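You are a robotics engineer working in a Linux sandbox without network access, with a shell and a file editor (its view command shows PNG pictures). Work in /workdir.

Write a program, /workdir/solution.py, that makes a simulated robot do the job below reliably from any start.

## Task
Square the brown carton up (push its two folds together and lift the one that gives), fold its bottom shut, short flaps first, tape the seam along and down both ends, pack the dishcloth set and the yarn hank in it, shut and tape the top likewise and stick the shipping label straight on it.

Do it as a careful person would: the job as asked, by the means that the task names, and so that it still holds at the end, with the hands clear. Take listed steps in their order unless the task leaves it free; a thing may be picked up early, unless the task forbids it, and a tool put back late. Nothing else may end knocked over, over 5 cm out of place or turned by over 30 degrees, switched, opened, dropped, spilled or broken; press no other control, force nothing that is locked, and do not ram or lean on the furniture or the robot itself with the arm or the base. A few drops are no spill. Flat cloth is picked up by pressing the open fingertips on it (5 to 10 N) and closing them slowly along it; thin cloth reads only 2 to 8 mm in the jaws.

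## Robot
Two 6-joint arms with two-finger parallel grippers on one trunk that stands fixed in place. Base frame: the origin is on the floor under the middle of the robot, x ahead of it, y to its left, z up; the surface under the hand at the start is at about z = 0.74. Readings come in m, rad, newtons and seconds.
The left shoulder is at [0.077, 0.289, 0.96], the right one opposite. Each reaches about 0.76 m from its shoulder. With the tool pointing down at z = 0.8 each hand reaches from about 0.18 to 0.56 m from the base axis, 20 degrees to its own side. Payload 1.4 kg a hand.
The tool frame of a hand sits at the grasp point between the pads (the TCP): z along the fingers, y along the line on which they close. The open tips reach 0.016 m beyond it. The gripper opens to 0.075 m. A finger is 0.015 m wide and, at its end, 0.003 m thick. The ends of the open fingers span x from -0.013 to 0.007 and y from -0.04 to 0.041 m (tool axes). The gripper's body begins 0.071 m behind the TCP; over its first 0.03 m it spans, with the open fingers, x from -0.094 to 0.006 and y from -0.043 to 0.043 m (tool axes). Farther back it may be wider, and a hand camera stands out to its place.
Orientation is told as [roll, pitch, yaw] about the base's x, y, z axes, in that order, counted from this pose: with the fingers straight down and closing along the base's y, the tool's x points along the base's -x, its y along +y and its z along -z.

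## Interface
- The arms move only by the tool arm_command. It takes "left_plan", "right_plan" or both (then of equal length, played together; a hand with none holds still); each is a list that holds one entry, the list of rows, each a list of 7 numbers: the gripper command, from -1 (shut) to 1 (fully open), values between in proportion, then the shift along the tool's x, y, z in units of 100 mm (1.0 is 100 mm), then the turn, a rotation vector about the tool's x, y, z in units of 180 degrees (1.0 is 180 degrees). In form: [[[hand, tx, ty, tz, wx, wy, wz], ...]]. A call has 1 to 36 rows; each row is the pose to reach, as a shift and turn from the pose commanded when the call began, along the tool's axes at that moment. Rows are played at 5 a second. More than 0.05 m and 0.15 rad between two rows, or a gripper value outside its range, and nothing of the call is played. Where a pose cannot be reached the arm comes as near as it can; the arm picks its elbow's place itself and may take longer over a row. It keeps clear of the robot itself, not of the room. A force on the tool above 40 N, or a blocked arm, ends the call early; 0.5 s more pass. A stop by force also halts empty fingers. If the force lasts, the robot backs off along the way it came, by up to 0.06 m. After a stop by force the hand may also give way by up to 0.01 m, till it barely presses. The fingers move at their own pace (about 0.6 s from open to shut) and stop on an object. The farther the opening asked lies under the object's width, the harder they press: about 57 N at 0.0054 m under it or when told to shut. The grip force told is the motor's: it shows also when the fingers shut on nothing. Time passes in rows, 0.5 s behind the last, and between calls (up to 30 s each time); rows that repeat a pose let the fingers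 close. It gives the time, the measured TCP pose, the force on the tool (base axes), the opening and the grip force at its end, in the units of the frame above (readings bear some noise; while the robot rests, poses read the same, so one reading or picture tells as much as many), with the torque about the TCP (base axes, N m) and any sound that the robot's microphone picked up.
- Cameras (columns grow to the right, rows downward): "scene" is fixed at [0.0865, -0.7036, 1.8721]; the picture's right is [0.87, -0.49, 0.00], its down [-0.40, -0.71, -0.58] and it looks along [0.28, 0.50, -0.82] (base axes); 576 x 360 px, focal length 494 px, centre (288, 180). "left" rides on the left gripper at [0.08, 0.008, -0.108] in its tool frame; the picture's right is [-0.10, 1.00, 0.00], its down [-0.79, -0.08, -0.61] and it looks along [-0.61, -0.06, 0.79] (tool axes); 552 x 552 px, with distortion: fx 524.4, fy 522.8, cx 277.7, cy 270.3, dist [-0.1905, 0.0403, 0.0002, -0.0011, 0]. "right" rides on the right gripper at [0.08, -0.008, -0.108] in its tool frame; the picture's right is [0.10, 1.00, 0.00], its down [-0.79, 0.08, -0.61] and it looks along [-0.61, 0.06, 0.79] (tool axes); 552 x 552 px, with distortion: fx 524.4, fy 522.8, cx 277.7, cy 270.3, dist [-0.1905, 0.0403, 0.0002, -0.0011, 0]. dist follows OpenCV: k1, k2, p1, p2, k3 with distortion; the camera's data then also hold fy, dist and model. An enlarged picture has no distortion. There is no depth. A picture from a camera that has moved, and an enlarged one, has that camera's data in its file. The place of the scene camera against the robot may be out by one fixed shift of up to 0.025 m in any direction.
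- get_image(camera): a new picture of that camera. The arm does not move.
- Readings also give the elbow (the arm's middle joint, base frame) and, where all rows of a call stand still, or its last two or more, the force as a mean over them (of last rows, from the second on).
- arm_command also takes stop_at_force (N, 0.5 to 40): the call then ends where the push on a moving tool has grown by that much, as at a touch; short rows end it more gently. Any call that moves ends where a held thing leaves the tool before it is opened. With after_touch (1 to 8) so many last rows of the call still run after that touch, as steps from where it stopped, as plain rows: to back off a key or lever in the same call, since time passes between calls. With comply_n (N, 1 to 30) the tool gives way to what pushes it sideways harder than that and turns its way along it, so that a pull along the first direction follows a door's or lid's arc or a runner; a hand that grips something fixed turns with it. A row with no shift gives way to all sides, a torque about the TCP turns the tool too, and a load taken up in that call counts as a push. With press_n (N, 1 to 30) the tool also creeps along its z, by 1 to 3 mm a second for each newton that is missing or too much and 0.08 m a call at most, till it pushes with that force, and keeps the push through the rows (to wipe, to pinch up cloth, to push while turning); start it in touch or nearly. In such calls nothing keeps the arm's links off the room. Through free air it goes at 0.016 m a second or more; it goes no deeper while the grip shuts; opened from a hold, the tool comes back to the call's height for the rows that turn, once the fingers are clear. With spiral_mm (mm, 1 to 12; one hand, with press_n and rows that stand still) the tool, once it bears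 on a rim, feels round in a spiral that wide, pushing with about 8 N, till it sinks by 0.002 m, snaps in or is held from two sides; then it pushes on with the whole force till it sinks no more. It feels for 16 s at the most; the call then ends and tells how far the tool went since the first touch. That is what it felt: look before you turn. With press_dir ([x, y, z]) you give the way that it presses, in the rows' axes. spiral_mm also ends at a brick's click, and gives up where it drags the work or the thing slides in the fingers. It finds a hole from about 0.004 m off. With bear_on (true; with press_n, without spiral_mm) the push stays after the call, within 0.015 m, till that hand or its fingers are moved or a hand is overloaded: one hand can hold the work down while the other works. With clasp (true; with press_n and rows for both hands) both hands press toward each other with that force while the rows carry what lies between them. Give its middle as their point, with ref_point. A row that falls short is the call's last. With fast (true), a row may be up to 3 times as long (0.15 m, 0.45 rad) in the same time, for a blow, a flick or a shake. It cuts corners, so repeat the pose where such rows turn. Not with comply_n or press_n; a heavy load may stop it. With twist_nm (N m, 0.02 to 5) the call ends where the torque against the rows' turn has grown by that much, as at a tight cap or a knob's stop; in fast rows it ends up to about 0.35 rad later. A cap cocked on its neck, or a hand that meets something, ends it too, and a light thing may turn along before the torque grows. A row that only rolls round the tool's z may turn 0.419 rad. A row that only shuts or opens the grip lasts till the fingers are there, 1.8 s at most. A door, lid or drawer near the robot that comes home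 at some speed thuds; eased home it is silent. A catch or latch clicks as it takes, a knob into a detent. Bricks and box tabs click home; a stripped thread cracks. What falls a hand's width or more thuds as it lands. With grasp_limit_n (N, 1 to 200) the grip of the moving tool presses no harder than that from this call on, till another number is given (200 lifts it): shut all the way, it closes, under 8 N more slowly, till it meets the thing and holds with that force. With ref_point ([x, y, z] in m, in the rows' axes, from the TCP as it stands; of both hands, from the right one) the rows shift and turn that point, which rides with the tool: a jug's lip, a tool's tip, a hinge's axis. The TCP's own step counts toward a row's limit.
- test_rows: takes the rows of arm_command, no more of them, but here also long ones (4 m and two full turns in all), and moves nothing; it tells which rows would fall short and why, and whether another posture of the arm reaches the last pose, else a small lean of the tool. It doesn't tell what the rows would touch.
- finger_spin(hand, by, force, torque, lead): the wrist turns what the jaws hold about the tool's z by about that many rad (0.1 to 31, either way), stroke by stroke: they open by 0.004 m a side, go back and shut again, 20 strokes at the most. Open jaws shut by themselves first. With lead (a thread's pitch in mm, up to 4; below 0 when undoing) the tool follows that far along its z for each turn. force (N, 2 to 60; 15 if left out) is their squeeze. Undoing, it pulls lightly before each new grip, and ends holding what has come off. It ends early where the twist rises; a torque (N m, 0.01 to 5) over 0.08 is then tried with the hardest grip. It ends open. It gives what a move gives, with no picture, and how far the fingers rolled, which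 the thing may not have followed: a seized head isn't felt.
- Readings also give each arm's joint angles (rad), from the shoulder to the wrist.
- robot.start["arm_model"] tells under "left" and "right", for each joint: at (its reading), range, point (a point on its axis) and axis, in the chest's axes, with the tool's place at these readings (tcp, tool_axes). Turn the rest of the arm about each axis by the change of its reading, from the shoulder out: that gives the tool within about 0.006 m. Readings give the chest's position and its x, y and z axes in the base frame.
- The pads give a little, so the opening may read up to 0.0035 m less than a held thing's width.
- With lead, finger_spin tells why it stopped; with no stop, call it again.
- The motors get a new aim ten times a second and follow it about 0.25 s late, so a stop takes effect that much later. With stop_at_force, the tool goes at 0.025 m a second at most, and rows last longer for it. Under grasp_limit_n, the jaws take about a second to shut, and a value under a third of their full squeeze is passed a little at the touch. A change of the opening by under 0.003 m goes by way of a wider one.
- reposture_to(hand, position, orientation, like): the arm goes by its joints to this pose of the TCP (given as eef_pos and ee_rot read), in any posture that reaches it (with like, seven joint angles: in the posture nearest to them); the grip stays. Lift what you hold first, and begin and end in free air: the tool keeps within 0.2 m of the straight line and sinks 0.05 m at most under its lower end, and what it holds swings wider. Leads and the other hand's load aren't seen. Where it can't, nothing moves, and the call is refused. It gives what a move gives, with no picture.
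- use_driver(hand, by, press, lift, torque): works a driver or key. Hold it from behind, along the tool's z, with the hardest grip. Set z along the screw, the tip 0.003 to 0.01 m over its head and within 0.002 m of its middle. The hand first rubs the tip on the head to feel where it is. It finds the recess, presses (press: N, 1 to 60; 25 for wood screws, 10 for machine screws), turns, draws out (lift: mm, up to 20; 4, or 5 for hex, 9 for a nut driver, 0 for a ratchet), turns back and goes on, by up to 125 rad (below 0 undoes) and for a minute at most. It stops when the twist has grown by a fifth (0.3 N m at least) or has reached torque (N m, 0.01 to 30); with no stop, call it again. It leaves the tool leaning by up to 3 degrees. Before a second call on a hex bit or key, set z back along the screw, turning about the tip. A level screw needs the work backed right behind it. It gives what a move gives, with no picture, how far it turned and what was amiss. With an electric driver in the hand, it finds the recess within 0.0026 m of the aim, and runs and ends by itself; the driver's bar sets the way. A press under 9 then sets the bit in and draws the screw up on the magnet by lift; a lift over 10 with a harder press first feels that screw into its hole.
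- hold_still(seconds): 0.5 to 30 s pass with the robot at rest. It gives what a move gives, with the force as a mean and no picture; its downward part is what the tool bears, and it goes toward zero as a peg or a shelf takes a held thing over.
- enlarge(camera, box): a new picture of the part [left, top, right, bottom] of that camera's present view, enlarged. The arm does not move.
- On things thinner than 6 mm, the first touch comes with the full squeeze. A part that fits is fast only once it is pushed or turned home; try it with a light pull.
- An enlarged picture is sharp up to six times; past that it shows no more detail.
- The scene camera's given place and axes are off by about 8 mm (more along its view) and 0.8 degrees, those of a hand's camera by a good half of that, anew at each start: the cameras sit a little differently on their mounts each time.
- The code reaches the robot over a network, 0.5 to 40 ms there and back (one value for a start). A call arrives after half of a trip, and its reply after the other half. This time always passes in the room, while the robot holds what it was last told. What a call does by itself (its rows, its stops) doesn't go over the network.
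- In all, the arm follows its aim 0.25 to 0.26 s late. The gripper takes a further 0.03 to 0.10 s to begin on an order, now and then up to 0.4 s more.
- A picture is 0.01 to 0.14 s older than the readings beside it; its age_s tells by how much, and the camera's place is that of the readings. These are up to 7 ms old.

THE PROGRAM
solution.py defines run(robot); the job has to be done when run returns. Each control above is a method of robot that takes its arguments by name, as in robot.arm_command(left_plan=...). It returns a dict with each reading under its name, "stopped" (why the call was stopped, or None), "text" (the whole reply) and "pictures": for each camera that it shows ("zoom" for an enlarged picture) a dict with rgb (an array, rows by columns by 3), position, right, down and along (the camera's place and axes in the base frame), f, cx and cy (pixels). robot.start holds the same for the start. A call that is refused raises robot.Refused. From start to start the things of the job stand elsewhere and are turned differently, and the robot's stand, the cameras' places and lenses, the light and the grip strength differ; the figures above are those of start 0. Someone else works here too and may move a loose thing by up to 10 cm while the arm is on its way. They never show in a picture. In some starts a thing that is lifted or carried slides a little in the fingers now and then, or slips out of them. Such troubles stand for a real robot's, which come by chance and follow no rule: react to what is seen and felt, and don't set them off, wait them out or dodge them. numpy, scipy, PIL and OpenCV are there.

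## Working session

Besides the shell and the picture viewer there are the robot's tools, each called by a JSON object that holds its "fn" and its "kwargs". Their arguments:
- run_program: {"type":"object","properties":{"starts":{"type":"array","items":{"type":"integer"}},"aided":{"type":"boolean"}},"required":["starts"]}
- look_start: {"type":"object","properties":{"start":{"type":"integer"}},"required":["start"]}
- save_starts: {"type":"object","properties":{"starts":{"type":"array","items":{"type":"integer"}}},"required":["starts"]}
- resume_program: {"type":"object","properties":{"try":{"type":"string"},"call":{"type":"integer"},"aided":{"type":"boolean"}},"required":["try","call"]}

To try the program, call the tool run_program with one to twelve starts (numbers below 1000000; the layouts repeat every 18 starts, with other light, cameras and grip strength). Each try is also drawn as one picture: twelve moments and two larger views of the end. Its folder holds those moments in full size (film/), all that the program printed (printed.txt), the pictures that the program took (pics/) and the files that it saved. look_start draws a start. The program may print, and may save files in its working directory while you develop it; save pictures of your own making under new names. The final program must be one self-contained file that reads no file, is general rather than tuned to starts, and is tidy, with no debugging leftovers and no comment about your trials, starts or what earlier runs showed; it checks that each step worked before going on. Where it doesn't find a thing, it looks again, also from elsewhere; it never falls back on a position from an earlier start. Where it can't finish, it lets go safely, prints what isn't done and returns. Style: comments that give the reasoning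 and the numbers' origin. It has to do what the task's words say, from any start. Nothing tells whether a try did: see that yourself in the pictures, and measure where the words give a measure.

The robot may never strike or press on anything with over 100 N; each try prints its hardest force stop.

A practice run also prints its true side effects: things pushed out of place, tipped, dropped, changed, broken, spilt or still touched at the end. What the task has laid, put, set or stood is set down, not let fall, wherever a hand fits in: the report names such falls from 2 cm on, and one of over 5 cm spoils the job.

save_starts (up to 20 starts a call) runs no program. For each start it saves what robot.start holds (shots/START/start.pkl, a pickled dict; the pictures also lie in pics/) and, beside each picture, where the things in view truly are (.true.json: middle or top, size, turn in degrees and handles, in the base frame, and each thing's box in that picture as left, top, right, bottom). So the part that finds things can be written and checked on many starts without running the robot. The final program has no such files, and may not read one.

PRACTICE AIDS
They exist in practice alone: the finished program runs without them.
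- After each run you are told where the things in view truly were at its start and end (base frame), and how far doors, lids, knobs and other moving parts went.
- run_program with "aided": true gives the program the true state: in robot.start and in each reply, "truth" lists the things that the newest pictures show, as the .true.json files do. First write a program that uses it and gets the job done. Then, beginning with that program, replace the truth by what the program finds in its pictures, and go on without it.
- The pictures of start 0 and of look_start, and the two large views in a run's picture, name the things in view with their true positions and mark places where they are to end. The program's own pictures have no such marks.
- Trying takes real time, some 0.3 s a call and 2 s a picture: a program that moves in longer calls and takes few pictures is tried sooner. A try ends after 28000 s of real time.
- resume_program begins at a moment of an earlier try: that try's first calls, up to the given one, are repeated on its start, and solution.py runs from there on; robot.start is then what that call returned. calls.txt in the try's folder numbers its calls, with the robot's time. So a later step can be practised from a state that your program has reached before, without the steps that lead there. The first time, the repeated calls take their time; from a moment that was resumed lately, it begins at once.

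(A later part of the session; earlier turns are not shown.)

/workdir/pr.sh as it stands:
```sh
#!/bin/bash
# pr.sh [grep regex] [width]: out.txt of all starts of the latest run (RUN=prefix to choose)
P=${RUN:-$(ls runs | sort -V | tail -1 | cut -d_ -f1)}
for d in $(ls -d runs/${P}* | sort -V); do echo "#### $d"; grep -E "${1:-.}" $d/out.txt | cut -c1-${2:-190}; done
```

{"fn": "run_program", "kwargs": {"starts": [65,67,74,75,77,78,79,80,82,83,84,85]}}

```text
start 65: the program ran to its end; ended at 1136 s after 514 calls; force stops 0; side effects: none; picture: runs/076_start65/film.png
truly, at the start (base frame, m): brown carton middle [0.389, 0.113, 0.742], turned -83.0 degrees; dishcloth set middle [0.468, 0.358, 0.765], turned 38.0 degrees; brown carton inside top [0.344, 0.108, 0.818], turned -83.0 degrees; yarn hank middle [0.617, 0.159, 0.766], turned -98.0 degrees; shipping label middle [0.558, -0.256, 0.815], turned -98.0 degrees; brown carton left bottom flap middle [0.3, 0.138, 0.748], turned to 0.0 degrees (shut 90.0, open 0.0); brown carton back bottom flap middle [0.319, -0.046, 0.751], turned to 0.0 degrees (shut 90.0, open 0.0); brown carton left wall middle [0.384, 0.148, 0.748], turned to 2.0 degrees (shut 90.0, open 0.0); brown carton front bottom flap middle [0.301, 0.102, 0.742], turned to 0.0 degrees (shut 90.0, open 0.0); brown carton back wall middle [0.407, -0.036, 0.751], turned to 178.0 degrees (shut 90.0, open 0.0); brown carton left top flap middle [0.469, 0.158, 0.748], turned to 0.0 degrees (shut 90.0, open 0.0); brown carton front top flap middle [0.477, 0.124, 0.742], turned to 0.0 degrees (shut 90.0, open 0.0); brown carton back top flap middle [0.495, -0.025, 0.751], turned to 0.0 degrees (shut 90.0, open 0.0); red tape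 gun middle [0.403, -0.376, 0.769], turned -101.0 degrees; label feeder middle [0.584, -0.259, 0.777], turned -98.0 degrees
truly, at the end (base frame, m): brown carton middle [0.497, -0.014, 0.792], turned -91.0 degrees; shipping label middle [0.401, -0.016, 0.845], turned -2.0 degrees; brown carton right top flap middle [0.418, -0.086, 0.839], turned to 89.9 degrees (shut 90.0, open 0.0); brown carton left top flap middle [0.422, 0.061, 0.839], turned to 89.9 degrees (shut 90.0, open 0.0); brown carton back top flap middle [0.382, -0.011, 0.843], turned to 90.2 degrees (shut 90.0, open 0.0); brown carton left wall middle [0.423, 0.1, 0.792], turned to 89.9 degrees (shut 90.0, open 0.0); brown carton front top flap middle [0.459, -0.013, 0.843], turned to 90.1 degrees (shut 90.0, open 0.0); brown carton right wall middle [0.417, -0.124, 0.792], turned to 89.9 degrees (shut 90.0, open 0.0); brown carton back wall middle [0.343, -0.01, 0.792], turned to 90.1 degrees (shut 90.0, open 0.0); red tape gun middle [0.403, -0.375, 0.769], turned -101.0 degrees; label feeder middle [0.586, -0.259, 0.777], turned -98.0 degrees
truly, parts that move: brown carton left bottom flap turns from 90 (shut) to 0 (open) degrees: 0 at the start, 0 to 118.1 on the way, 89.7 at the end; brown carton back bottom flap turns from 90 (shut) to 0 (open) degrees: 0 at the start, 0 to 90.3 on the way, 90 at the end; brown carton left wall turns from 90 (shut) to 0 (open) degrees: 2 at the start, 2 to 135 on the way, 89.9 at the end; brown carton front bottom flap turns from 90 (shut) to 0 (open) degrees: 0 at the start, 0 to 90.3 on the way, 90 at the end; brown carton back wall turns from 90 (shut) to 0 (open) degrees: 178 at the start, 45 to 178 on the way, 90.1 at the end; brown carton left top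 flap turns from 90 (shut) to 0 (open) degrees: 0 at the start, -3.6 to 118.4 on the way, 89.9 at the end; brown carton front top flap turns from 90 (shut) to 0 (open) degrees: 0 at the start, -2.8 to 90.3 on the way, 90.1 at the end; brown carton back top flap turns from 90 (shut) to 0 (open) degrees: 0 at the start, -0.3 to 90.3 on the way, 90.2 at the end

start 67: the program ran to its end; ended at 1139 s after 528 calls; force stops 0; side effects: none; picture: runs/076_start67/film.png
truly, at the start (base frame, m): brown carton middle [0.51, 0.138, 0.742], turned -80.0 degrees; dishcloth set middle [0.47, 0.448, 0.765], turned -109.0 degrees; brown carton inside top [0.466, 0.13, 0.818], turned -80.0 degrees; yarn hank middle [0.689, 0.369, 0.766], turned -112.0 degrees; shipping label middle [0.699, -0.285, 0.815], turned -94.0 degrees; brown carton back bottom flap middle [0.449, -0.025, 0.751], turned to 0.0 degrees (shut 90.0, open 0.0); brown carton right bottom flap middle [0.458, -0.059, 0.744], turned to -0.0 degrees (shut 90.0, open 0.0); brown carton front bottom flap middle [0.423, 0.123, 0.742], turned to 0.0 degrees (shut 90.0, open 0.0); brown carton left bottom flap middle [0.42, 0.158, 0.748], turned to 0.0 degrees (shut 90.0, open 0.0); brown carton back wall middle [0.536, -0.01, 0.751], turned to 178.0 degrees (shut 90.0, open 0.0); brown carton right wall middle [0.542, -0.044, 0.744], turned to 2.0 degrees (shut 90.0, open 0.0); brown carton left wall middle [0.504, 0.173, 0.748], turned to 2.0 degrees (shut 90.0, open 0.0); brown carton left top flap middle [0.588, 0.187, 0.748], turned to 0.0 degrees (shut 90.0, open 0.0); brown carton back top flap middle [0.624, 0.006, 0.751], turned to 0.0 degrees (shut 90.0, open 0.0); brown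 carton front top flap middle [0.598, 0.153, 0.742], turned to 0.0 degrees (shut 90.0, open 0.0)
truly, at the end (base frame, m): brown carton middle [0.518, -0.061, 0.792], turned -118.0 degrees; dishcloth set middle [0.41, -0.014, 0.772], turned 62.0 degrees; shipping label middle [0.422, -0.017, 0.845], turned -27.0 degrees; brown carton back top flap middle [0.417, -0.006, 0.843], turned to 90.1 degrees (shut 90.0, open 0.0); brown carton left top flap middle [0.486, 0.04, 0.839], turned to 89.8 degrees (shut 90.0, open 0.0); brown carton back wall middle [0.383, 0.012, 0.792], turned to 90.1 degrees (shut 90.0, open 0.0); brown carton left wall middle [0.504, 0.074, 0.792], turned to 89.9 degrees (shut 90.0, open 0.0); brown carton front top flap middle [0.485, -0.043, 0.843], turned to 90.1 degrees (shut 90.0, open 0.0); brown carton right top flap middle [0.416, -0.09, 0.839], turned to 89.8 degrees (shut 90.0, open 0.0); brown carton right wall middle [0.397, -0.123, 0.792], turned to 89.9 degrees (shut 90.0, open 0.0); red tape gun middle [0.546, -0.334, 0.769], turned -98.0 degrees
truly, parts that move: brown carton back bottom flap turns from 90 (shut) to 0 (open) degrees: 0 at the start, 0 to 90.3 on the way, 90 at the end; brown carton right bottom flap turns from 90 (shut) to 0 (open) degrees: -0 at the start, -0 to 110.1 on the way, 89.7 at the end; brown carton front bottom flap turns from 90 (shut) to 0 (open) degrees: 0 at the start, 0 to 90.3 on the way, 90 at the end; brown carton left bottom flap turns from 90 (shut) to 0 (open) degrees: 0 at the start, 0 to 112.1 on the way, 89.7 at the end; brown carton back wall turns from 90 (shut) to 0 (open) degrees: 178 at the start, 45 to 178 on the way, 90.1 at the end; brown carton right wall turns from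 90 (shut) to 0 (open) degrees: 2 at the start, 2 to 91.2 on the way, 89.9 at the end; brown carton left wall turns from 90 (shut) to 0 (open) degrees: 2 at the start, 2 to 135 on the way, 89.9 at the end; brown carton left top flap turns from 90 (shut) to 0 (open) degrees: 0 at the start, 0 to 112.8 on the way, 89.8 at the end

start 74: the program ran to its end; ended at 1133 s after 493 calls; force stops 0; side effects: none; picture: runs/076_start74/film.png
truly, at the start (base frame, m): brown carton middle [0.295, 0.138, 0.742], turned -72.0 degrees; dishcloth set middle [0.302, 0.361, 0.765], turned -144.0 degrees; brown carton inside top [0.253, 0.124, 0.818], turned -72.0 degrees; yarn hank middle [0.493, 0.282, 0.766], turned -100.0 degrees; shipping label middle [0.472, -0.368, 0.815], turned -78.0 degrees; brown carton back bottom flap middle [0.257, -0.032, 0.751], turned to 0.0 degrees (shut 90.0, open 0.0); brown carton back wall middle [0.341, -0.005, 0.751], turned to 178.0 degrees (shut 90.0, open 0.0); brown carton front bottom flap middle [0.211, 0.11, 0.742], turned to 0.0 degrees (shut 90.0, open 0.0); brown carton back top flap middle [0.426, 0.022, 0.751], turned to 0.0 degrees (shut 90.0, open 0.0); brown carton left bottom flap middle [0.204, 0.145, 0.748], turned to 0.0 degrees (shut 90.0, open 0.0); brown carton left wall middle [0.284, 0.171, 0.748], turned to 2.0 degrees (shut 90.0, open 0.0); brown carton left top flap middle [0.365, 0.197, 0.748], turned to 0.0 degrees (shut 90.0, open 0.0); brown carton front top flap middle [0.38, 0.165, 0.742], turned to 0.0 degrees (shut 90.0, open 0.0); pattern card middle [0.688, 0.41, 0.88], turned -90.0 degrees
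truly, at the end (base frame, m): brown carton middle [0.49, -0.03, 0.792], turned -97.0 degrees; shipping label middle [0.392, -0.02, 0.845], turned -6.0 degrees; brown carton left top flap middle [0.422, 0.052, 0.839], turned to 89.9 degrees (shut 90.0, open 0.0); brown carton back top flap middle [0.375, -0.017, 0.843], turned to 90.2 degrees (shut 90.0, open 0.0); brown carton left wall middle [0.426, 0.09, 0.792], turned to 89.9 degrees (shut 90.0, open 0.0); brown carton front top flap middle [0.452, -0.026, 0.843], turned to 90.1 degrees (shut 90.0, open 0.0); brown carton back wall middle [0.337, -0.012, 0.792], turned to 90.1 degrees (shut 90.0, open 0.0); brown carton right top flap middle [0.405, -0.094, 0.839], turned to 89.9 degrees (shut 90.0, open 0.0); brown carton right wall middle [0.4, -0.132, 0.792], turned to 89.9 degrees (shut 90.0, open 0.0); red tape gun middle [0.271, -0.426, 0.769], turned -84.0 degrees
truly, parts that move: brown carton back bottom flap turns from 90 (shut) to 0 (open) degrees: 0 at the start, 0 to 90.3 on the way, 90 at the end; brown carton back wall turns from 90 (shut) to 0 (open) degrees: 178 at the start, 45 to 178 on the way, 90.1 at the end; brown carton front bottom flap turns from 90 (shut) to 0 (open) degrees: 0 at the start, 0 to 90.3 on the way, 90 at the end; brown carton back top flap turns from 90 (shut) to 0 (open) degrees: 0 at the start, -0.3 to 90.3 on the way, 90.2 at the end; brown carton left bottom flap turns from 90 (shut) to 0 (open) degrees: 0 at the start, 0 to 114.1 on the way, 89.7 at the end; brown carton left wall turns from 90 (shut) to 0 (open) degrees: 2 at the start, 2 to 135 on the way, 89.9 at the end; brown carton left top flap turns from 90 (shut) to 0 (open) degrees: 0 at the start, 0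 to 115.1 on the way, 89.9 at the end; brown carton front top flap turns from 90 (shut) to 0 (open) degrees: 0 at the start, -1.5 to 90.3 on the way, 90.1 at the end

start 75: the program ran to its end; ended at 1192 s after 534 calls; force stops 0; side effects: none; picture: runs/076_start75/film.png
truly, at the start (base frame, m): brown carton middle [0.244, -0.016, 0.742], turned -86.0 degrees; dishcloth set middle [0.229, 0.252, 0.765], turned -49.0 degrees; brown carton inside top [0.2, -0.019, 0.818], turned -86.0 degrees; yarn hank middle [0.458, 0.224, 0.766], turned -104.0 degrees; shipping label middle [0.435, -0.453, 0.815], turned -80.0 degrees; brown carton left wall middle [0.242, 0.019, 0.748], turned to 2.0 degrees (shut 90.0, open 0.0); brown carton left top flap middle [0.327, 0.024, 0.748], turned to 0.0 degrees (shut 90.0, open 0.0); brown carton right top flap middle [0.341, -0.195, 0.744], turned to -0.0 degrees (shut 90.0, open 0.0); brown carton right wall middle [0.256, -0.201, 0.744], turned to 2.0 degrees (shut 90.0, open 0.0); brown carton left bottom flap middle [0.157, 0.014, 0.748], turned to 0.0 degrees (shut 90.0, open 0.0); brown carton back top flap middle [0.342, -0.16, 0.751], turned to 0.0 degrees (shut 90.0, open 0.0); brown carton back wall middle [0.254, -0.166, 0.751], turned to 178.0 degrees (shut 90.0, open 0.0); brown carton front top flap middle [0.333, -0.011, 0.742], turned to 0.0 degrees (shut 90.0, open 0.0); red tape gun middle [0.275, -0.448, 0.769], turned -79.0 degrees; label feeder middle [0.46, -0.448, 0.777], turned -80.0 degrees; brown carton back bottom flap middle [0.165, -0.171, 0.751], turned to 0.0 degrees (shut 90.0, open 0.0)
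truly, at the end (base frame, m): brown carton middle [0.505, -0.022, 0.792], turned -92.0 degrees; shipping label middle [0.409, -0.016, 0.845], turned -3.0 degrees; brown carton left top flap middle [0.431, 0.054, 0.839], turned to 89.9 degrees (shut 90.0, open 0.0); brown carton back top flap middle [0.39, -0.018, 0.843], turned to 90.2 degrees (shut 90.0, open 0.0); brown carton left wall middle [0.432, 0.093, 0.792], turned to 89.9 degrees (shut 90.0, open 0.0); brown carton front top flap middle [0.467, -0.02, 0.843], turned to 90.1 degrees (shut 90.0, open 0.0); brown carton right top flap middle [0.426, -0.093, 0.839], turned to 89.9 degrees (shut 90.0, open 0.0); brown carton back wall middle [0.352, -0.017, 0.792], turned to 90.1 degrees (shut 90.0, open 0.0); brown carton right wall middle [0.424, -0.131, 0.792], turned to 89.9 degrees (shut 90.0, open 0.0); label feeder middle [0.46, -0.448, 0.777], turned -80.0 degrees; red tape gun middle [0.285, -0.458, 0.769], turned -78.0 degrees
truly, parts that move: brown carton left wall turns from 90 (shut) to 0 (open) degrees: 2 at the start, 2 to 135 on the way, 89.9 at the end; brown carton left top flap turns from 90 (shut) to 0 (open) degrees: 0 at the start, 0 to 114.9 on the way, 89.9 at the end; brown carton right top flap turns from 90 (shut) to 0 (open) degrees: -0 at the start, -0 to 110.4 on the way, 89.9 at the end; brown carton right wall turns from 90 (shut) to 0 (open) degrees: 2 at the start, 2 to 135 on the way, 89.9 at the end; brown carton left bottom flap turns from 90 (shut) to 0 (open) degrees: 0 at the start, 0 to 114.9 on the way, 89.7 at the end; brown carton back top flap turns from 90 (shut) to 0 (open) degrees: 0 at the start, -2.1 to 90.3 on the way, 90.2 at the end; brown carton back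 wall turns from 90 (shut) to 0 (open) degrees: 178 at the start, 45 to 178 on the way, 90.1 at the end; brown carton front top flap turns from 90 (shut) to 0 (open) degrees: 0 at the start, -2.3 to 90.3 on the way, 90.1 at the end

start 77: the program ran to its end; ended at 1116 s after 517 calls; force stops 2, the hardest at 40 N; side effects: none; picture: runs/076_start77/film.png
truly, at the start (base frame, m): brown carton middle [0.413, 0.165, 0.742], turned -90.0 degrees; dishcloth set middle [0.332, 0.506, 0.765], turned -108.0 degrees; brown carton inside top [0.368, 0.165, 0.818], turned -90.0 degrees; yarn hank middle [0.62, 0.214, 0.766], turned 124.0 degrees; shipping label middle [0.538, -0.26, 0.815], turned -90.0 degrees; brown carton back bottom flap middle [0.324, 0.015, 0.751], turned to 0.0 degrees (shut 90.0, open 0.0); brown carton left bottom flap middle [0.328, 0.2, 0.748], turned to 0.0 degrees (shut 90.0, open 0.0); brown carton front bottom flap middle [0.324, 0.165, 0.742], turned to 0.0 degrees (shut 90.0, open 0.0); brown carton left wall middle [0.413, 0.2, 0.748], turned to 2.0 degrees (shut 90.0, open 0.0); brown carton back wall middle [0.413, 0.015, 0.751], turned to 178.0 degrees (shut 90.0, open 0.0); brown carton left top flap middle [0.498, 0.2, 0.748], turned to 0.0 degrees (shut 90.0, open 0.0); brown carton front top flap middle [0.502, 0.165, 0.742], turned to 0.0 degrees (shut 90.0, open 0.0); brown carton back top flap middle [0.502, 0.015, 0.751], turned to 0.0 degrees (shut 90.0, open 0.0); red tape gun middle [0.347, -0.284, 0.769], turned -80.0 degrees; label feeder middle [0.564, -0.26, 0.777], turned -90.0 degrees
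truly, at the end (base frame, m): brown carton middle [0.498, -0.015, 0.792], turned -93.0 degrees; shipping label middle [0.401, -0.014, 0.845], turned -4.0 degrees; brown carton right top flap middle [0.418, -0.085, 0.839], turned to 89.9 degrees (shut 90.0, open 0.0); brown carton right wall middle [0.416, -0.123, 0.792], turned to 89.8 degrees (shut 90.0, open 0.0); brown carton back top flap middle [0.383, -0.01, 0.843], turned to 90.2 degrees (shut 90.0, open 0.0); brown carton front top flap middle [0.46, -0.013, 0.843], turned to 90.2 degrees (shut 90.0, open 0.0); brown carton back wall middle [0.345, -0.008, 0.792], turned to 90.2 degrees (shut 90.0, open 0.0); brown carton left top flap middle [0.425, 0.062, 0.839], turned to 89.9 degrees (shut 90.0, open 0.0); red tape gun middle [0.344, -0.29, 0.769], turned -81.0 degrees; label feeder middle [0.565, -0.26, 0.777], turned -90.0 degrees; brown carton left wall middle [0.427, 0.1, 0.792], turned to 89.8 degrees (shut 90.0, open 0.0)
truly, parts that move: brown carton back bottom flap turns from 90 (shut) to 0 (open) degrees: 0 at the start, 0 to 90.3 on the way, 90 at the end; brown carton left bottom flap turns from 90 (shut) to 0 (open) degrees: 0 at the start, 0 to 119.2 on the way, 89.7 at the end; brown carton front bottom flap turns from 90 (shut) to 0 (open) degrees: 0 at the start, 0 to 90.3 on the way, 90 at the end; brown carton left wall turns from 90 (shut) to 0 (open) degrees: 2 at the start, 2 to 135 on the way, 89.8 at the end; brown carton back wall turns from 90 (shut) to 0 (open) degrees: 178 at the start, 45 to 178 on the way, 90.2 at the end; brown carton left top flap turns from 90 (shut) to 0 (open) degrees: 0 at the start, -0.2 to 119.7 on the way, 89.9 at the end; brown carton front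 top flap turns from 90 (shut) to 0 (open) degrees: 0 at the start, -4.3 to 90.3 on the way, 90.2 at the end; brown carton back top flap turns from 90 (shut) to 0 (open) degrees: 0 at the start, -0.8 to 90.3 on the way, 90.2 at the end
Setback: stopped in row 9 (right hand): the force on the tool passed its limit at 40 N (the readings are from after the stop); the commanded pose is now the measured one
Setback: stopped in row 9 (right hand): the force on the tool passed its limit at 40 N (the readings are from after the stop); the commanded pose is now the measured one

start 78: the program ran to its end; ended at 1123 s after 524 calls; force stops 0; side effects: none; picture: runs/076_start78/film.png
truly, at the start (base frame, m): brown carton middle [0.408, 0.019, 0.742], turned -84.0 degrees; dishcloth set middle [0.344, 0.26, 0.765], turned -115.0 degrees; brown carton inside top [0.364, 0.014, 0.818], turned -84.0 degrees; yarn hank middle [0.472, 0.362, 0.766], turned -97.0 degrees; shipping label middle [0.444, -0.37, 0.815], turned -82.0 degrees; brown carton back bottom flap middle [0.336, -0.139, 0.751], turned to 0.0 degrees (shut 90.0, open 0.0); brown carton back wall middle [0.424, -0.13, 0.751], turned to 178.0 degrees (shut 90.0, open 0.0); brown carton front bottom flap middle [0.32, 0.01, 0.742], turned to 0.0 degrees (shut 90.0, open 0.0); brown carton left bottom flap middle [0.32, 0.045, 0.748], turned to 0.0 degrees (shut 90.0, open 0.0); brown carton left wall middle [0.405, 0.054, 0.748], turned to 2.0 degrees (shut 90.0, open 0.0); brown carton back top flap middle [0.513, -0.121, 0.751], turned to 0.0 degrees (shut 90.0, open 0.0); brown carton front top flap middle [0.497, 0.028, 0.742], turned to 0.0 degrees (shut 90.0, open 0.0);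 brown carton left top flap middle [0.489, 0.063, 0.748], turned to 0.0 degrees (shut 90.0, open 0.0); label feeder middle [0.47, -0.367, 0.777], turned -82.0 degrees; red tape gun middle [0.29, -0.41, 0.769], turned -79.0 degrees
truly, at the end (base frame, m): brown carton middle [0.499, -0.021, 0.792], turned -93.0 degrees; shipping label middle [0.399, -0.017, 0.845], turned -4.0 degrees; brown carton left top flap middle [0.426, 0.056, 0.839], turned to 89.9 degrees (shut 90.0, open 0.0); brown carton right top flap middle [0.418, -0.091, 0.839], turned to 89.9 degrees (shut 90.0, open 0.0); label feeder middle [0.47, -0.367, 0.777], turned -82.0 degrees; brown carton left wall middle [0.428, 0.094, 0.792], turned to 89.9 degrees (shut 90.0, open 0.0); brown carton right wall middle [0.416, -0.129, 0.792], turned to 89.9 degrees (shut 90.0, open 0.0); red tape gun middle [0.287, -0.409, 0.769], turned -80.0 degrees; brown carton back top flap middle [0.383, -0.016, 0.843], turned to 90.2 degrees (shut 90.0, open 0.0); brown carton front top flap middle [0.461, -0.02, 0.843], turned to 90.1 degrees (shut 90.0, open 0.0); brown carton back wall middle [0.345, -0.014, 0.792], turned to 90.1 degrees (shut 90.0, open 0.0)
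truly, parts that move: brown carton back bottom flap turns from 90 (shut) to 0 (open) degrees: 0 at the start, 0 to 90.3 on the way, 90 at the end; brown carton back wall turns from 90 (shut) to 0 (open) degrees: 178 at the start, 45 to 178 on the way, 90.1 at the end; brown carton front bottom flap turns from 90 (shut) to 0 (open) degrees: 0 at the start, 0 to 90.3 on the way, 90 at the end; brown carton left bottom flap turns from 90 (shut) to 0 (open) degrees: 0 at the start, 0 to 115.6 on the way, 89.7 at the end; brown carton left wall turns from 90 (shut) to 0 (open) degrees: 2 at the start, 2 to 135 on the way, 89.9 at the end; brown carton back top flap turns from 90 (shut) to 0 (open) degrees: 0 at the start, -1.2 to 90.3 on the way, 90.2 at the end; brown carton front top flap turns from 90 (shut) to 0 (open) degrees: 0 at the start, -4.4 to 90.3 on the way, 90.1 at the end; brown carton left top flap turns from 90 (shut) to 0 (open) degrees: 0 at the start, -0.3 to 116.3 on the way, 89.9 at the end
Setback: stopped in row 5 (left hand): the held thing left the tool; the commanded pose is now the measured one

start 79: the program ran to its end; ended at 1186 s after 511 calls; force stops 0; side effects: none; picture: runs/076_start79/film.png
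truly, at the start (base frame, m): brown carton middle [0.452, 0.047, 0.742], turned -98.0 degrees; dishcloth set middle [0.335, 0.306, 0.765], turned 99.0 degrees; brown carton inside top [0.408, 0.053, 0.819], turned -98.0 degrees; yarn hank middle [0.547, 0.298, 0.766], turned -123.0 degrees; shipping label middle [0.554, -0.344, 0.815], turned -73.0 degrees; brown carton back bottom flap middle [0.343, -0.088, 0.751], turned to 0.0 degrees (shut 90.0, open 0.0); brown carton front bottom flap middle [0.364, 0.06, 0.742], turned to 0.0 degrees (shut 90.0, open 0.0); brown carton back wall middle [0.431, -0.101, 0.751], turned to 178.0 degrees (shut 90.0, open 0.0); brown carton left bottom flap middle [0.373, 0.094, 0.749], turned to 0.0 degrees (shut 90.0, open 0.0); brown carton left wall middle [0.457, 0.082, 0.749], turned to 2.0 degrees (shut 90.0, open 0.0); brown carton back top flap middle [0.519, -0.114, 0.751], turned to 0.0 degrees (shut 90.0, open 0.0); brown carton front top flap middle [0.54, 0.035, 0.742], turned to 0.0 degrees (shut 90.0, open 0.0); brown carton left top flap middle [0.541, 0.07, 0.749], turned to 0.0 degrees (shut 90.0, open 0.0); red tape gun middle [0.41, -0.351, 0.769], turned -89.0 degrees
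truly, at the end (base frame, m): brown carton middle [0.499, -0.012, 0.792], turned -92.0 degrees; dishcloth set middle [0.382, -0.017, 0.772], turned 87.0 degrees; shipping label middle [0.4, -0.015, 0.845], turned -1.0 degrees; brown carton right top flap middle [0.42, -0.084, 0.839], turned to 89.9 degrees (shut 90.0, open 0.0); brown carton right wall middle [0.419, -0.122, 0.792], turned to 89.9 degrees (shut 90.0, open 0.0); brown carton back top flap middle [0.384, -0.009, 0.843], turned to 90.2 degrees (shut 90.0, open 0.0); brown carton front top flap middle [0.461, -0.011, 0.843], turned to 90.1 degrees (shut 90.0, open 0.0); brown carton back wall middle [0.345, -0.008, 0.792], turned to 90.1 degrees (shut 90.0, open 0.0); brown carton left top flap middle [0.424, 0.063, 0.839], turned to 89.9 degrees (shut 90.0, open 0.0); brown carton left wall middle [0.425, 0.101, 0.792], turned to 89.9 degrees (shut 90.0, open 0.0); red tape gun middle [0.411, -0.349, 0.769], turned -92.0 degrees; label feeder middle [0.579, -0.337, 0.777], turned -73.0 degrees; carton leaflet middle [0.818, 0.022, 0.873], turned -89.0 degrees
truly, parts that move: brown carton back bottom flap turns from 90 (shut) to 0 (open) degrees: 0 at the start, 0 to 90.3 on the way, 90 at the end; brown carton front bottom flap turns from 90 (shut) to 0 (open) degrees: 0 at the start, 0 to 90.3 on the way, 90 at the end; brown carton back wall turns from 90 (shut) to 0 (open) degrees: 178 at the start, 45 to 178 on the way, 90.1 at the end; brown carton left bottom flap turns from 90 (shut) to 0 (open) degrees: 0 at the start, 0 to 114.7 on the way, 89.7 at the end; brown carton left wall turns from 90 (shut) to 0 (open) degrees: 2 at the start, 2 to 135 on the way, 89.9 at the end; brown carton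 back top flap turns from 90 (shut) to 0 (open) degrees: 0 at the start, -3.2 to 90.3 on the way, 90.2 at the end; brown carton front top flap turns from 90 (shut) to 0 (open) degrees: 0 at the start, -3.4 to 90.3 on the way, 90.1 at the end; brown carton left top flap turns from 90 (shut) to 0 (open) degrees: 0 at the start, 0 to 117.1 on the way, 89.9 at the end

start 80: the program ran to its end; ended at 1156 s after 524 calls; force stops 0; side effects: none; picture: runs/076_start80/film.png
truly, at the start (base frame, m): brown carton middle [0.404, 0.012, 0.742], turned -95.0 degrees; dishcloth set middle [0.371, 0.301, 0.765], turned 106.0 degrees; brown carton inside top [0.359, 0.015, 0.818], turned -95.0 degrees; yarn hank middle [0.545, 0.319, 0.766], turned 142.0 degrees; shipping label middle [0.522, -0.42, 0.815], turned -108.0 degrees; brown carton left bottom flap middle [0.322, 0.054, 0.748], turned to 0.0 degrees (shut 90.0, open 0.0); brown carton left wall middle [0.407, 0.046, 0.748], turned to 2.0 degrees (shut 90.0, open 0.0); brown carton back bottom flap middle [0.302, -0.13, 0.751], turned to 0.0 degrees (shut 90.0, open 0.0); brown carton front bottom flap middle [0.315, 0.019, 0.742], turned to 0.0 degrees (shut 90.0, open 0.0); brown carton right bottom flap middle [0.303, -0.165, 0.744], turned to -0.0 degrees (shut 90.0, open 0.0); brown carton back wall middle [0.39, -0.138, 0.751], turned to 178.0 degrees (shut 90.0, open 0.0); brown carton left top flap middle [0.491, 0.039, 0.748], turned to 0.0 degrees (shut 90.0, open 0.0); brown carton right wall middle [0.387, -0.173, 0.744], turned to 2.0 degrees (shut 90.0, open 0.0); brown carton front top flap middle [0.492, 0.004, 0.742], turned to 0.0 degrees (shut 90.0, open 0.0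); brown carton back top flap middle [0.479, -0.146, 0.751], turned to 0.0 degrees (shut 90.0, open 0.0); brown carton right top flap middle [0.472, -0.18, 0.744], turned to -0.0 degrees (shut 90.0, open 0.0)
truly, at the end (base frame, m): brown carton middle [0.493, -0.056, 0.792], turned -119.0 degrees; dishcloth set middle [0.39, 0.002, 0.772], turned 60.0 degrees; shipping label middle [0.405, -0.008, 0.845], turned -29.0 degrees; brown carton left top flap middle [0.462, 0.045, 0.839], turned to 89.8 degrees (shut 90.0, open 0.0); brown carton back top flap middle [0.392, 0.0, 0.843], turned to 90.1 degrees (shut 90.0, open 0.0); brown carton front top flap middle [0.46, -0.038, 0.843], turned to 90.1 degrees (shut 90.0, open 0.0); brown carton left wall middle [0.48, 0.079, 0.792], turned to 89.8 degrees (shut 90.0, open 0.0); brown carton back wall middle [0.359, 0.018, 0.792], turned to 90.2 degrees (shut 90.0, open 0.0); brown carton right top flap middle [0.39, -0.083, 0.839], turned to 89.8 degrees (shut 90.0, open 0.0); brown carton right wall middle [0.371, -0.116, 0.792], turned to 89.8 degrees (shut 90.0, open 0.0); brown carton right bottom flap middle [0.39, -0.083, 0.745], turned to 89.7 degrees (shut 90.0, open 0.0); carton leaflet middle [0.732, -0.106, 0.873], turned -90.0 degrees
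truly, parts that move: brown carton left bottom flap turns from 90 (shut) to 0 (open) degrees: 0 at the start, 0 to 116.3 on the way, 89.7 at the end; brown carton left wall turns from 90 (shut) to 0 (open) degrees: 2 at the start, 2 to 135 on the way, 89.8 at the end; brown carton back bottom flap turns from 90 (shut) to 0 (open) degrees: 0 at the start, 0 to 90.3 on the way, 90 at the end; brown carton front bottom flap turns from 90 (shut) to 0 (open) degrees: 0 at the start, 0 to 90.3 on the way, 90 at the end; brown carton right bottom flap turns from 90 (shut) to 0 (open) degrees: -0 at the start, -0 to 109.3 on the way, 89.7 at the end; brown carton back wall turns from 90 (shut) to 0 (open) degrees: 178 at the start, 45 to 178 on the way, 90.2 at the end; brown carton left top flap turns from 90 (shut) to 0 (open) degrees: 0 at the start, 0 to 117.6 on the way, 89.8 at the end; brown carton right wall turns from 90 (shut) to 0 (open) degrees: 2 at the start, 2 to 135 on the way, 89.8 at the end

start 82: the program ran to its end; ended at 1127 s after 512 calls; force stops 0; side effects: none; picture: runs/076_start82/film.png
truly, at the start (base frame, m): brown carton middle [0.413, -0.035, 0.742], turned -90.0 degrees; dishcloth set middle [0.346, 0.227, 0.765], turned -68.0 degrees; brown carton inside top [0.368, -0.035, 0.818], turned -90.0 degrees; yarn hank middle [0.506, 0.326, 0.766], turned -78.0 degrees; shipping label middle [0.538, -0.46, 0.815], turned -90.0 degrees; brown carton back bottom flap middle [0.324, -0.185, 0.751], turned to 0.0 degrees (shut 90.0, open 0.0); brown carton back wall middle [0.413, -0.185, 0.751], turned to 178.0 degrees (shut 90.0, open 0.0); brown carton right bottom flap middle [0.328, -0.22, 0.744], turned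 to -0.0 degrees (shut 90.0, open 0.0); brown carton right wall middle [0.413, -0.22, 0.744], turned to 2.0 degrees (shut 90.0, open 0.0); brown carton left bottom flap middle [0.328, 0.0, 0.748], turned to 0.0 degrees (shut 90.0, open 0.0); brown carton left wall middle [0.413, 0.0, 0.748], turned to 2.0 degrees (shut 90.0, open 0.0); brown carton front bottom flap middle [0.324, -0.035, 0.742], turned to 0.0 degrees (shut 90.0, open 0.0); brown carton back top flap middle [0.502, -0.185, 0.751], turned to 0.0 degrees (shut 90.0, open 0.0); brown carton right top flap middle [0.498, -0.22, 0.744], turned to -0.0 degrees (shut 90.0, open 0.0); brown carton left top flap middle [0.498, 0.0, 0.748], turned to 0.0 degrees (shut 90.0, open 0.0); brown carton front top flap middle [0.502, -0.035, 0.742], turned to 0.0 degrees (shut 90.0, open 0.0)
truly, at the end (base frame, m): brown carton middle [0.498, -0.022, 0.792], turned -92.0 degrees; shipping label middle [0.401, -0.023, 0.845], turned -4.0 degrees; brown carton right top flap middle [0.418, -0.092, 0.839], turned to 89.9 degrees (shut 90.0, open 0.0); brown carton back top flap middle [0.383, -0.017, 0.843], turned to 90.2 degrees (shut 90.0, open 0.0); brown carton left top flap middle [0.424, 0.055, 0.839], turned to 89.9 degrees (shut 90.0, open 0.0); brown carton front top flap middle [0.46, -0.02, 0.843], turned to 90.2 degrees (shut 90.0, open 0.0); brown carton right wall middle [0.417, -0.131, 0.792], turned to 89.9 degrees (shut 90.0, open 0.0); brown carton back wall middle [0.344, -0.016, 0.792], turned to 90.1 degrees (shut 90.0, open 0.0); brown carton left wall middle [0.426, 0.093, 0.792], turned to 89.9 degrees (shut 90.0, open 0.0)
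truly, parts that move: brown carton back bottom flap turns from 90 (shut) to 0 (open) degrees: 0 at the start, 0 to 90.3 on the way, 90 at the end; brown carton back wall turns from 90 (shut) to 0 (open) degrees: 178 at the start, 45 to 178 on the way, 90.1 at the end; brown carton right bottom flap turns from 90 (shut) to 0 (open) degrees: -0 at the start, -0 to 109.8 on the way, 89.7 at the end; brown carton right wall turns from 90 (shut) to 0 (open) degrees: 2 at the start, 2 to 135 on the way, 89.9 at the end; brown carton left bottom flap turns from 90 (shut) to 0 (open) degrees: 0 at the start, 0 to 114.2 on the way, 89.7 at the end; brown carton left wall turns from 90 (shut) to 0 (open) degrees: 2 at the start, 2 to 135 on the way, 89.9 at the end; brown carton front bottom flap turns from 90 (shut) to 0 (open) degrees: 0 at the start, -2.4 to 90.3 on the way, 90 at the end; brown carton back top flap turns from 90 (shut) to 0 (open) degrees: 0 at the start, -2.4 to 90.3 on the way, 90.2 at the end

start 83: the program ran to its end; ended at 1131 s after 515 calls; force stops 0; side effects: none; picture: runs/076_start83/film.png
truly, at the start (base frame, m): brown carton middle [0.389, 0.113, 0.742], turned -83.0 degrees; dishcloth set middle [0.468, 0.358, 0.765], turned 38.0 degrees; brown carton inside top [0.344, 0.108, 0.818], turned -83.0 degrees; yarn hank middle [0.617, 0.159, 0.766], turned -98.0 degrees; shipping label middle [0.558, -0.256, 0.815], turned -98.0 degrees; brown carton left wall middle [0.384, 0.148, 0.748], turned to 2.0 degrees (shut 90.0, open 0.0); brown carton left bottom flap middle [0.3, 0.138, 0.748], turned to 0.0 degrees (shut 90.0, open 0.0); brown carton back bottom flap middle [0.319, -0.046, 0.751], turned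 to 0.0 degrees (shut 90.0, open 0.0); brown carton right bottom flap middle [0.327, -0.081, 0.744], turned to -0.0 degrees (shut 90.0, open 0.0); brown carton front bottom flap middle [0.301, 0.102, 0.742], turned to 0.0 degrees (shut 90.0, open 0.0); brown carton left top flap middle [0.469, 0.158, 0.748], turned to 0.0 degrees (shut 90.0, open 0.0); brown carton back wall middle [0.407, -0.036, 0.751], turned to 178.0 degrees (shut 90.0, open 0.0); brown carton front top flap middle [0.477, 0.124, 0.742], turned to 0.0 degrees (shut 90.0, open 0.0); brown carton right wall middle [0.411, -0.071, 0.744], turned to 2.0 degrees (shut 90.0, open 0.0); brown carton back top flap middle [0.495, -0.025, 0.751], turned to 0.0 degrees (shut 90.0, open 0.0); brown carton right top flap middle [0.495, -0.06, 0.744], turned to -0.0 degrees (shut 90.0, open 0.0)
truly, at the end (base frame, m): brown carton middle [0.5, -0.019, 0.792], turned -93.0 degrees; shipping label middle [0.401, -0.015, 0.845], turned -3.0 degrees; brown carton left top flap middle [0.427, 0.058, 0.839], turned to 89.9 degrees (shut 90.0, open 0.0); brown carton back top flap middle [0.384, -0.014, 0.843], turned to 90.2 degrees (shut 90.0, open 0.0); brown carton left wall middle [0.428, 0.096, 0.792], turned to 89.8 degrees (shut 90.0, open 0.0); brown carton front top flap middle [0.462, -0.017, 0.843], turned to 90.1 degrees (shut 90.0, open 0.0); brown carton back wall middle [0.346, -0.012, 0.792], turned to 90.2 degrees (shut 90.0, open 0.0); brown carton right top flap middle [0.419, -0.089, 0.839], turned to 89.9 degrees (shut 90.0, open 0.0); brown carton right wall middle [0.417, -0.127, 0.792], turned to 89.8 degrees (shut 90.0, open 0.0); brown carton back bottom flap middle [0.384, -0.014,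 0.742], turned to 90.0 degrees (shut 90.0, open 0.0); red tape gun middle [0.402, -0.375, 0.769], turned -100.0 degrees
truly, parts that move: brown carton left wall turns from 90 (shut) to 0 (open) degrees: 2 at the start, 2 to 135 on the way, 89.8 at the end; brown carton left bottom flap turns from 90 (shut) to 0 (open) degrees: 0 at the start, 0 to 117.2 on the way, 89.7 at the end; brown carton back bottom flap turns from 90 (shut) to 0 (open) degrees: 0 at the start, 0 to 90.3 on the way, 90 at the end; brown carton right bottom flap turns from 90 (shut) to 0 (open) degrees: -0 at the start, -0 to 113 on the way, 89.7 at the end; brown carton front bottom flap turns from 90 (shut) to 0 (open) degrees: 0 at the start, 0 to 90.3 on the way, 90 at the end; brown carton left top flap turns from 90 (shut) to 0 (open) degrees: 0 at the start, -1.5 to 119.5 on the way, 89.9 at the end; brown carton back wall turns from 90 (shut) to 0 (open) degrees: 178 at the start, 45 to 178 on the way, 90.2 at the end; brown carton front top flap turns from 90 (shut) to 0 (open) degrees: 0 at the start, -4.2 to 90.3 on the way, 90.1 at the end

start 84: the program ran to its end; ended at 1084 s after 498 calls; force stops 0; side effects: none; picture: runs/076_start84/film.png
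truly, at the start (base frame, m): brown carton middle [0.493, 0.097, 0.742], turned -80.0 degrees; dishcloth set middle [0.361, 0.397, 0.765], turned 120.0 degrees; brown carton inside top [0.449, 0.09, 0.818], turned -80.0 degrees; yarn hank middle [0.565, 0.361, 0.766], turned 33.0 degrees; shipping label middle [0.544, -0.306, 0.815], turned -71.0 degrees; brown carton back bottom flap middle [0.43, -0.066, 0.751], turned to 0.0 degrees (shut 90.0, open 0.0); brown carton front bottom flap middle [0.405, 0.082, 0.742], turned to 0.0 degrees (shut 90.0, open 0.0); brown carton left bottom flap middle [0.403, 0.117, 0.748], turned to 0.0 degrees (shut 90.0, open 0.0); brown carton right bottom flap middle [0.44, -0.1, 0.744], turned to -0.0 degrees (shut 90.0, open 0.0); brown carton back wall middle [0.518, -0.051, 0.751], turned to 178.0 degrees (shut 90.0, open 0.0); brown carton left wall middle [0.487, 0.132, 0.748], turned to 2.0 degrees (shut 90.0, open 0.0); brown carton right wall middle [0.524, -0.086, 0.744], turned to 2.0 degrees (shut 90.0, open 0.0); red tape gun middle [0.367, -0.307, 0.769], turned -87.0 degrees; brown carton back top flap middle [0.605, -0.036, 0.751], turned to 0.0 degrees (shut 90.0, open 0.0); brown carton left top flap middle [0.571, 0.146, 0.748], turned to 0.0 degrees (shut 90.0, open 0.0); brown carton front top flap middle [0.581, 0.112, 0.742], turned to 0.0 degrees (shut 90.0, open 0.0)
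truly, at the end (base frame, m): brown carton middle [0.493, -0.006, 0.792], turned -92.0 degrees; shipping label middle [0.397, -0.005, 0.845], turned -3.0 degrees; brown carton left top flap middle [0.418, 0.07, 0.839], turned to 89.9 degrees (shut 90.0, open 0.0); brown carton right top flap middle [0.413, -0.077, 0.839], turned to 89.9 degrees (shut 90.0, open 0.0); brown carton back top flap middle [0.377, -0.002, 0.843], turned to 90.2 degrees (shut 90.0, open 0.0); brown carton left wall middle [0.419, 0.108, 0.792], turned to 89.8 degrees (shut 90.0, open 0.0); brown carton right wall middle [0.412, -0.115, 0.792], turned to 89.8 degrees (shut 90.0, open 0.0); brown carton front top flap middle [0.454, -0.005, 0.843], turned to 90.1 degrees (shut 90.0, open 0.0); brown carton back wall middle [0.339, -0.001, 0.792], turned to 90.2 degrees (shut 90.0, open 0.0); red tape gun middle [0.364, -0.305, 0.769], turned -86.0 degrees; label feeder middle [0.569, -0.298, 0.777], turned -71.0 degrees
truly, parts that move: brown carton back bottom flap turns from 90 (shut) to 0 (open) degrees: 0 at the start, 0 to 90.3 on the way, 90 at the end; brown carton front bottom flap turns from 90 (shut) to 0 (open) degrees: 0 at the start, 0 to 90.3 on the way, 90 at the end; brown carton left bottom flap turns from 90 (shut) to 0 (open) degrees: 0 at the start, 0 to 114.7 on the way, 89.7 at the end; brown carton right bottom flap turns from 90 (shut) to 0 (open) degrees: -0 at the start, -0 to 110.7 on the way, 89.7 at the end; brown carton back wall turns from 90 (shut) to 0 (open) degrees: 178 at the start, 45 to 178 on the way, 90.2 at the end; brown carton left wall turns from 90 (shut) to 0 (open) degrees: 2 at the start, 2 to 135 on the way, 89.8 at the end; brown carton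 right wall turns from 90 (shut) to 0 (open) degrees: 2 at the start, 2 to 135 on the way, 89.8 at the end; brown carton back top flap turns from 90 (shut) to 0 (open) degrees: 0 at the start, -1.1 to 90.3 on the way, 90.2 at the end

start 85: the program ran to its end; ended at 1130 s after 520 calls; force stops 0; side effects: none; picture: runs/076_start85/film.png
truly, at the start (base frame, m): brown carton middle [0.51, 0.138, 0.742], turned -80.0 degrees; dishcloth set middle [0.47, 0.448, 0.765], turned -109.0 degrees; brown carton inside top [0.466, 0.13, 0.818], turned -80.0 degrees; yarn hank middle [0.689, 0.369, 0.766], turned -112.0 degrees; shipping label middle [0.699, -0.285, 0.815], turned -94.0 degrees; brown carton left bottom flap middle [0.42, 0.158, 0.748], turned to 0.0 degrees (shut 90.0, open 0.0); brown carton front bottom flap middle [0.423, 0.123, 0.742], turned to 0.0 degrees (shut 90.0, open 0.0); brown carton back bottom flap middle [0.449, -0.025, 0.751], turned to 0.0 degrees (shut 90.0, open 0.0); brown carton left wall middle [0.504, 0.173, 0.748], turned to 2.0 degrees (shut 90.0, open 0.0); brown carton right bottom flap middle [0.458, -0.059, 0.744], turned to -0.0 degrees (shut 90.0, open 0.0); brown carton left top flap middle [0.588, 0.187, 0.748], turned to 0.0 degrees (shut 90.0, open 0.0); brown carton back wall middle [0.536, -0.009, 0.751], turned to 178.0 degrees (shut 90.0, open 0.0); brown carton front top flap middle [0.598, 0.154, 0.742], turned to 0.0 degrees (shut 90.0, open 0.0); brown carton back top flap middle [0.624, 0.006, 0.751], turned to 0.0 degrees (shut 90.0, open 0.0)
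truly, at the end (base frame, m): brown carton middle [0.519, -0.055, 0.792], turned -118.0 degrees; dishcloth set middle [0.415, -0.006, 0.772], turned 60.0 degrees; shipping label middle [0.426, -0.009, 0.845], turned -28.0 degrees; brown carton back top flap middle [0.418, -0.001, 0.843], turned to 90.1 degrees (shut 90.0, open 0.0); brown carton left top flap middle [0.487, 0.046, 0.839], turned to 89.8 degrees (shut 90.0, open 0.0); brown carton back wall middle [0.384, 0.018, 0.792], turned to 90.1 degrees (shut 90.0, open 0.0); brown carton front top flap middle [0.486, -0.037, 0.843], turned to 90.1 degrees (shut 90.0, open 0.0); brown carton left wall middle [0.505, 0.079, 0.792], turned to 89.9 degrees (shut 90.0, open 0.0); brown carton right top flap middle [0.417, -0.084, 0.839], turned to 89.8 degrees (shut 90.0, open 0.0); brown carton right wall middle [0.399, -0.117, 0.792], turned to 89.9 degrees (shut 90.0, open 0.0); red tape gun middle [0.545, -0.331, 0.769], turned -98.0 degrees
truly, parts that move: brown carton left bottom flap turns from 90 (shut) to 0 (open) degrees: 0 at the start, 0 to 110.3 on the way, 89.7 at the end; brown carton front bottom flap turns from 90 (shut) to 0 (open) degrees: 0 at the start, 0 to 90.3 on the way, 90 at the end; brown carton back bottom flap turns from 90 (shut) to 0 (open) degrees: 0 at the start, 0 to 90.3 on the way, 90 at the end; brown carton left wall turns from 90 (shut) to 0 (open) degrees: 2 at the start, 2 to 135 on the way, 89.9 at the end; brown carton right bottom flap turns from 90 (shut) to 0 (open) degrees: -0 at the start, -0 to 110.7 on the way, 89.7 at the end; brown carton left top flap turns from 90 (shut) to 0 (open) degrees: 0 at the start, 0 to 111.8 on the way, 89.8 at the end; brown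 carton back wall turns from 90 (shut) to 0 (open) degrees: 178 at the start, 45 to 178 on the way, 90.1 at the end; brown carton front top flap turns from 90 (shut) to 0 (open) degrees: 0 at the start, -3.5 to 90.3 on the way, 90.1 at the end
```

```bash
cd /workdir; RUN=076 ./pr.sh 'SETBACK|stopped|heard thud|FAILED|DONE' 130; grep -B8 -A3 'SETBACK' runs/076_start77/out.txt | cut -c1-170; grep -h '\] tape ' runs/076*/out.txt | tr -d '[]' | awk '{m=9; for(i=4;i<=NF;i++) if($i<m)m=$i; print m}' | sort -n | head -6 | tr '\n' ' '
```

```text
#### runs/076_start65
[514] == DONE t 1136.2 T wall - b[-,-,-,-] t[-,-,-,-]
#### runs/076_start67
[528] == DONE t 1139.2 T wall - b[-,-,-,-] t[-,-,-,-]
#### runs/076_start74
[493] == DONE t 1133.2 T wall - b[-,-,-,-] t[-,-,-,-]
#### runs/076_start75
[534] == DONE t 1191.6 T wall - b[-,-,-,-] t[-,-,-,-]
#### runs/076_start77
[219] !! attempt:2245>tape:2380>take_gun:1912>take:1415>_run:415 stopped stopped in row 9 (right hand): the force on the tool pass
[219] SETBACK tape:2380>take_gun:1912>take:1415 stopped in row 9 (right hand): the force on the tool passed its limit at 40 N (the
[410] !! attempt:2245>tape:2380>take_gun:1912>take:1415>_run:415 stopped stopped in row 9 (right hand): the force on the tool pass
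[410] SETBACK tape:2380>take_gun:1912>take:1415 stopped in row 9 (right hand): the force on the tool passed its limit at 40 N (the
[517] == DONE t 1115.9 T wall - b[-,-,-,-] t[-,-,-,-]
#### runs/076_start78
[126] !! attempt:2245>square_up:2327>make_room:2312>take_item:1434>_run:415 stopped stopped in row 5 (left hand): the held thing l
[126] SETBACK square_up:2327>make_room:2312>take_item:1434 stopped in row 5 (left hand): the held thing left the tool; the command
[524] == DONE t 1123.2 T wall - b[-,-,-,-] t[-,-,-,-]
#### runs/076_start79
[511] == DONE t 1186.2 T wall - b[-,-,-,-] t[-,-,-,-]
#### runs/076_start80
[524] == DONE t 1155.8 T wall - b[-,-,-,-] t[-,-,-,-]
#### runs/076_start82
[512] == DONE t 1126.5 T wall - b[-,-,-,-] t[-,-,-,-]
#### runs/076_start83
[515] == DONE t 1131.1 T wall - b[-,-,-,-] t[-,-,-,-]
#### runs/076_start84
[498] == DONE t 1084.1 T wall - b[-,-,-,-] t[-,-,-,-]
#### runs/076_start85
[520] == DONE t 1129.6 T wall - b[-,-,-,-] t[-,-,-,-]
[211] carton (0.424, -0.026, 54.2) noted [] iou 0.982 T wall - b[-,-,-,-] t[-,-,-,-]
[213] confirm 0.98 seen 0.49
[214] hold [-0.     0.067  0.036] T wall - b[-,-,-,-] t[-,-,-,-]
[215] hold [-0.001  0.067  0.013] T wall - b[-,-,-,-] t[-,-,-,-]
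[216] hold [-0.004  0.066  0.008] T wall - b[-,-,-,-] t[-,-,-,-]
[216]  choose _best_way:1385 r [0.167, (0.038, 0.001, -1.2)] spare 0.75 gap 0.018 carton 0.1s
[218] find tape gun hand (0.315, -0.201, -79.4) None
[219] !! attempt:2245>tape:2380>take_gun:1912>take:1415>_run:415 stopped stopped in row 9 (right hand): the force on the tool passed its limit at 40 N (the readings are f
[219] SETBACK tape:2380>take_gun:1912>take:1415 stopped in row 9 (right hand): the force on the tool passed its limit at 40 N (the readings are from after the stop); the 
[228] carton (0.432, -0.033, 53.9) noted [] iou 0.976 T wall - b[-,-,-,-] t[-,-,-,-]
[231] confirm 0.97 seen 0.50
[232] hold [-0.001  0.068  0.036] T wall - b[-,-,-,-] t[-,-,-,-]
--
[402] carton (0.43, -0.028, 53.7) noted [] iou 0.989 T wall - b[-,-,-,-] t[-,-,-,-]
[404] confirm 0.99 seen 0.49
[405] hold [-0.002  0.067  0.038] T wall - b[-,-,-,-] t[-,-,-,-]
[406] hold [-0.001  0.067  0.014] T wall - b[-,-,-,-] t[-,-,-,-]
[407] hold [-0.004  0.067  0.01 ] T wall - b[-,-,-,-] t[-,-,-,-]
[407]  choose _best_way:1385 r [0.167, (0.038, 0.001, -1.2)] spare 0.75 gap 0.022 carton 0.1s
[409] find tape gun hand (0.312, -0.203, -79.4) None
[410] !! attempt:2245>tape:2380>take_gun:1912>take:1415>_run:415 stopped stopped in row 9 (right hand): the force on the tool passed its limit at 40 N (the readings are f
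[410] SETBACK tape:2380>take_gun:1912>take:1415 stopped in row 9 (right hand): the force on the tool passed its limit at 40 N (the readings are from after the stop); the 
[417] carton (0.436, -0.034, 53.8) noted [] iou 0.988 T wall - b[-,-,-,-] t[-,-,-,-]
[417]  choose carry:1737 l [25.0, -6.0, -1.0] spare 0.71 gap 0.024 beam 0.5s
[417] WARN choose carry:1737 r [15.0, 30.0, 1.0] spare 0.18 gap 0.002 label 0.4s
0.035 0.054 0.088 0.099 0.111 0.113 
```

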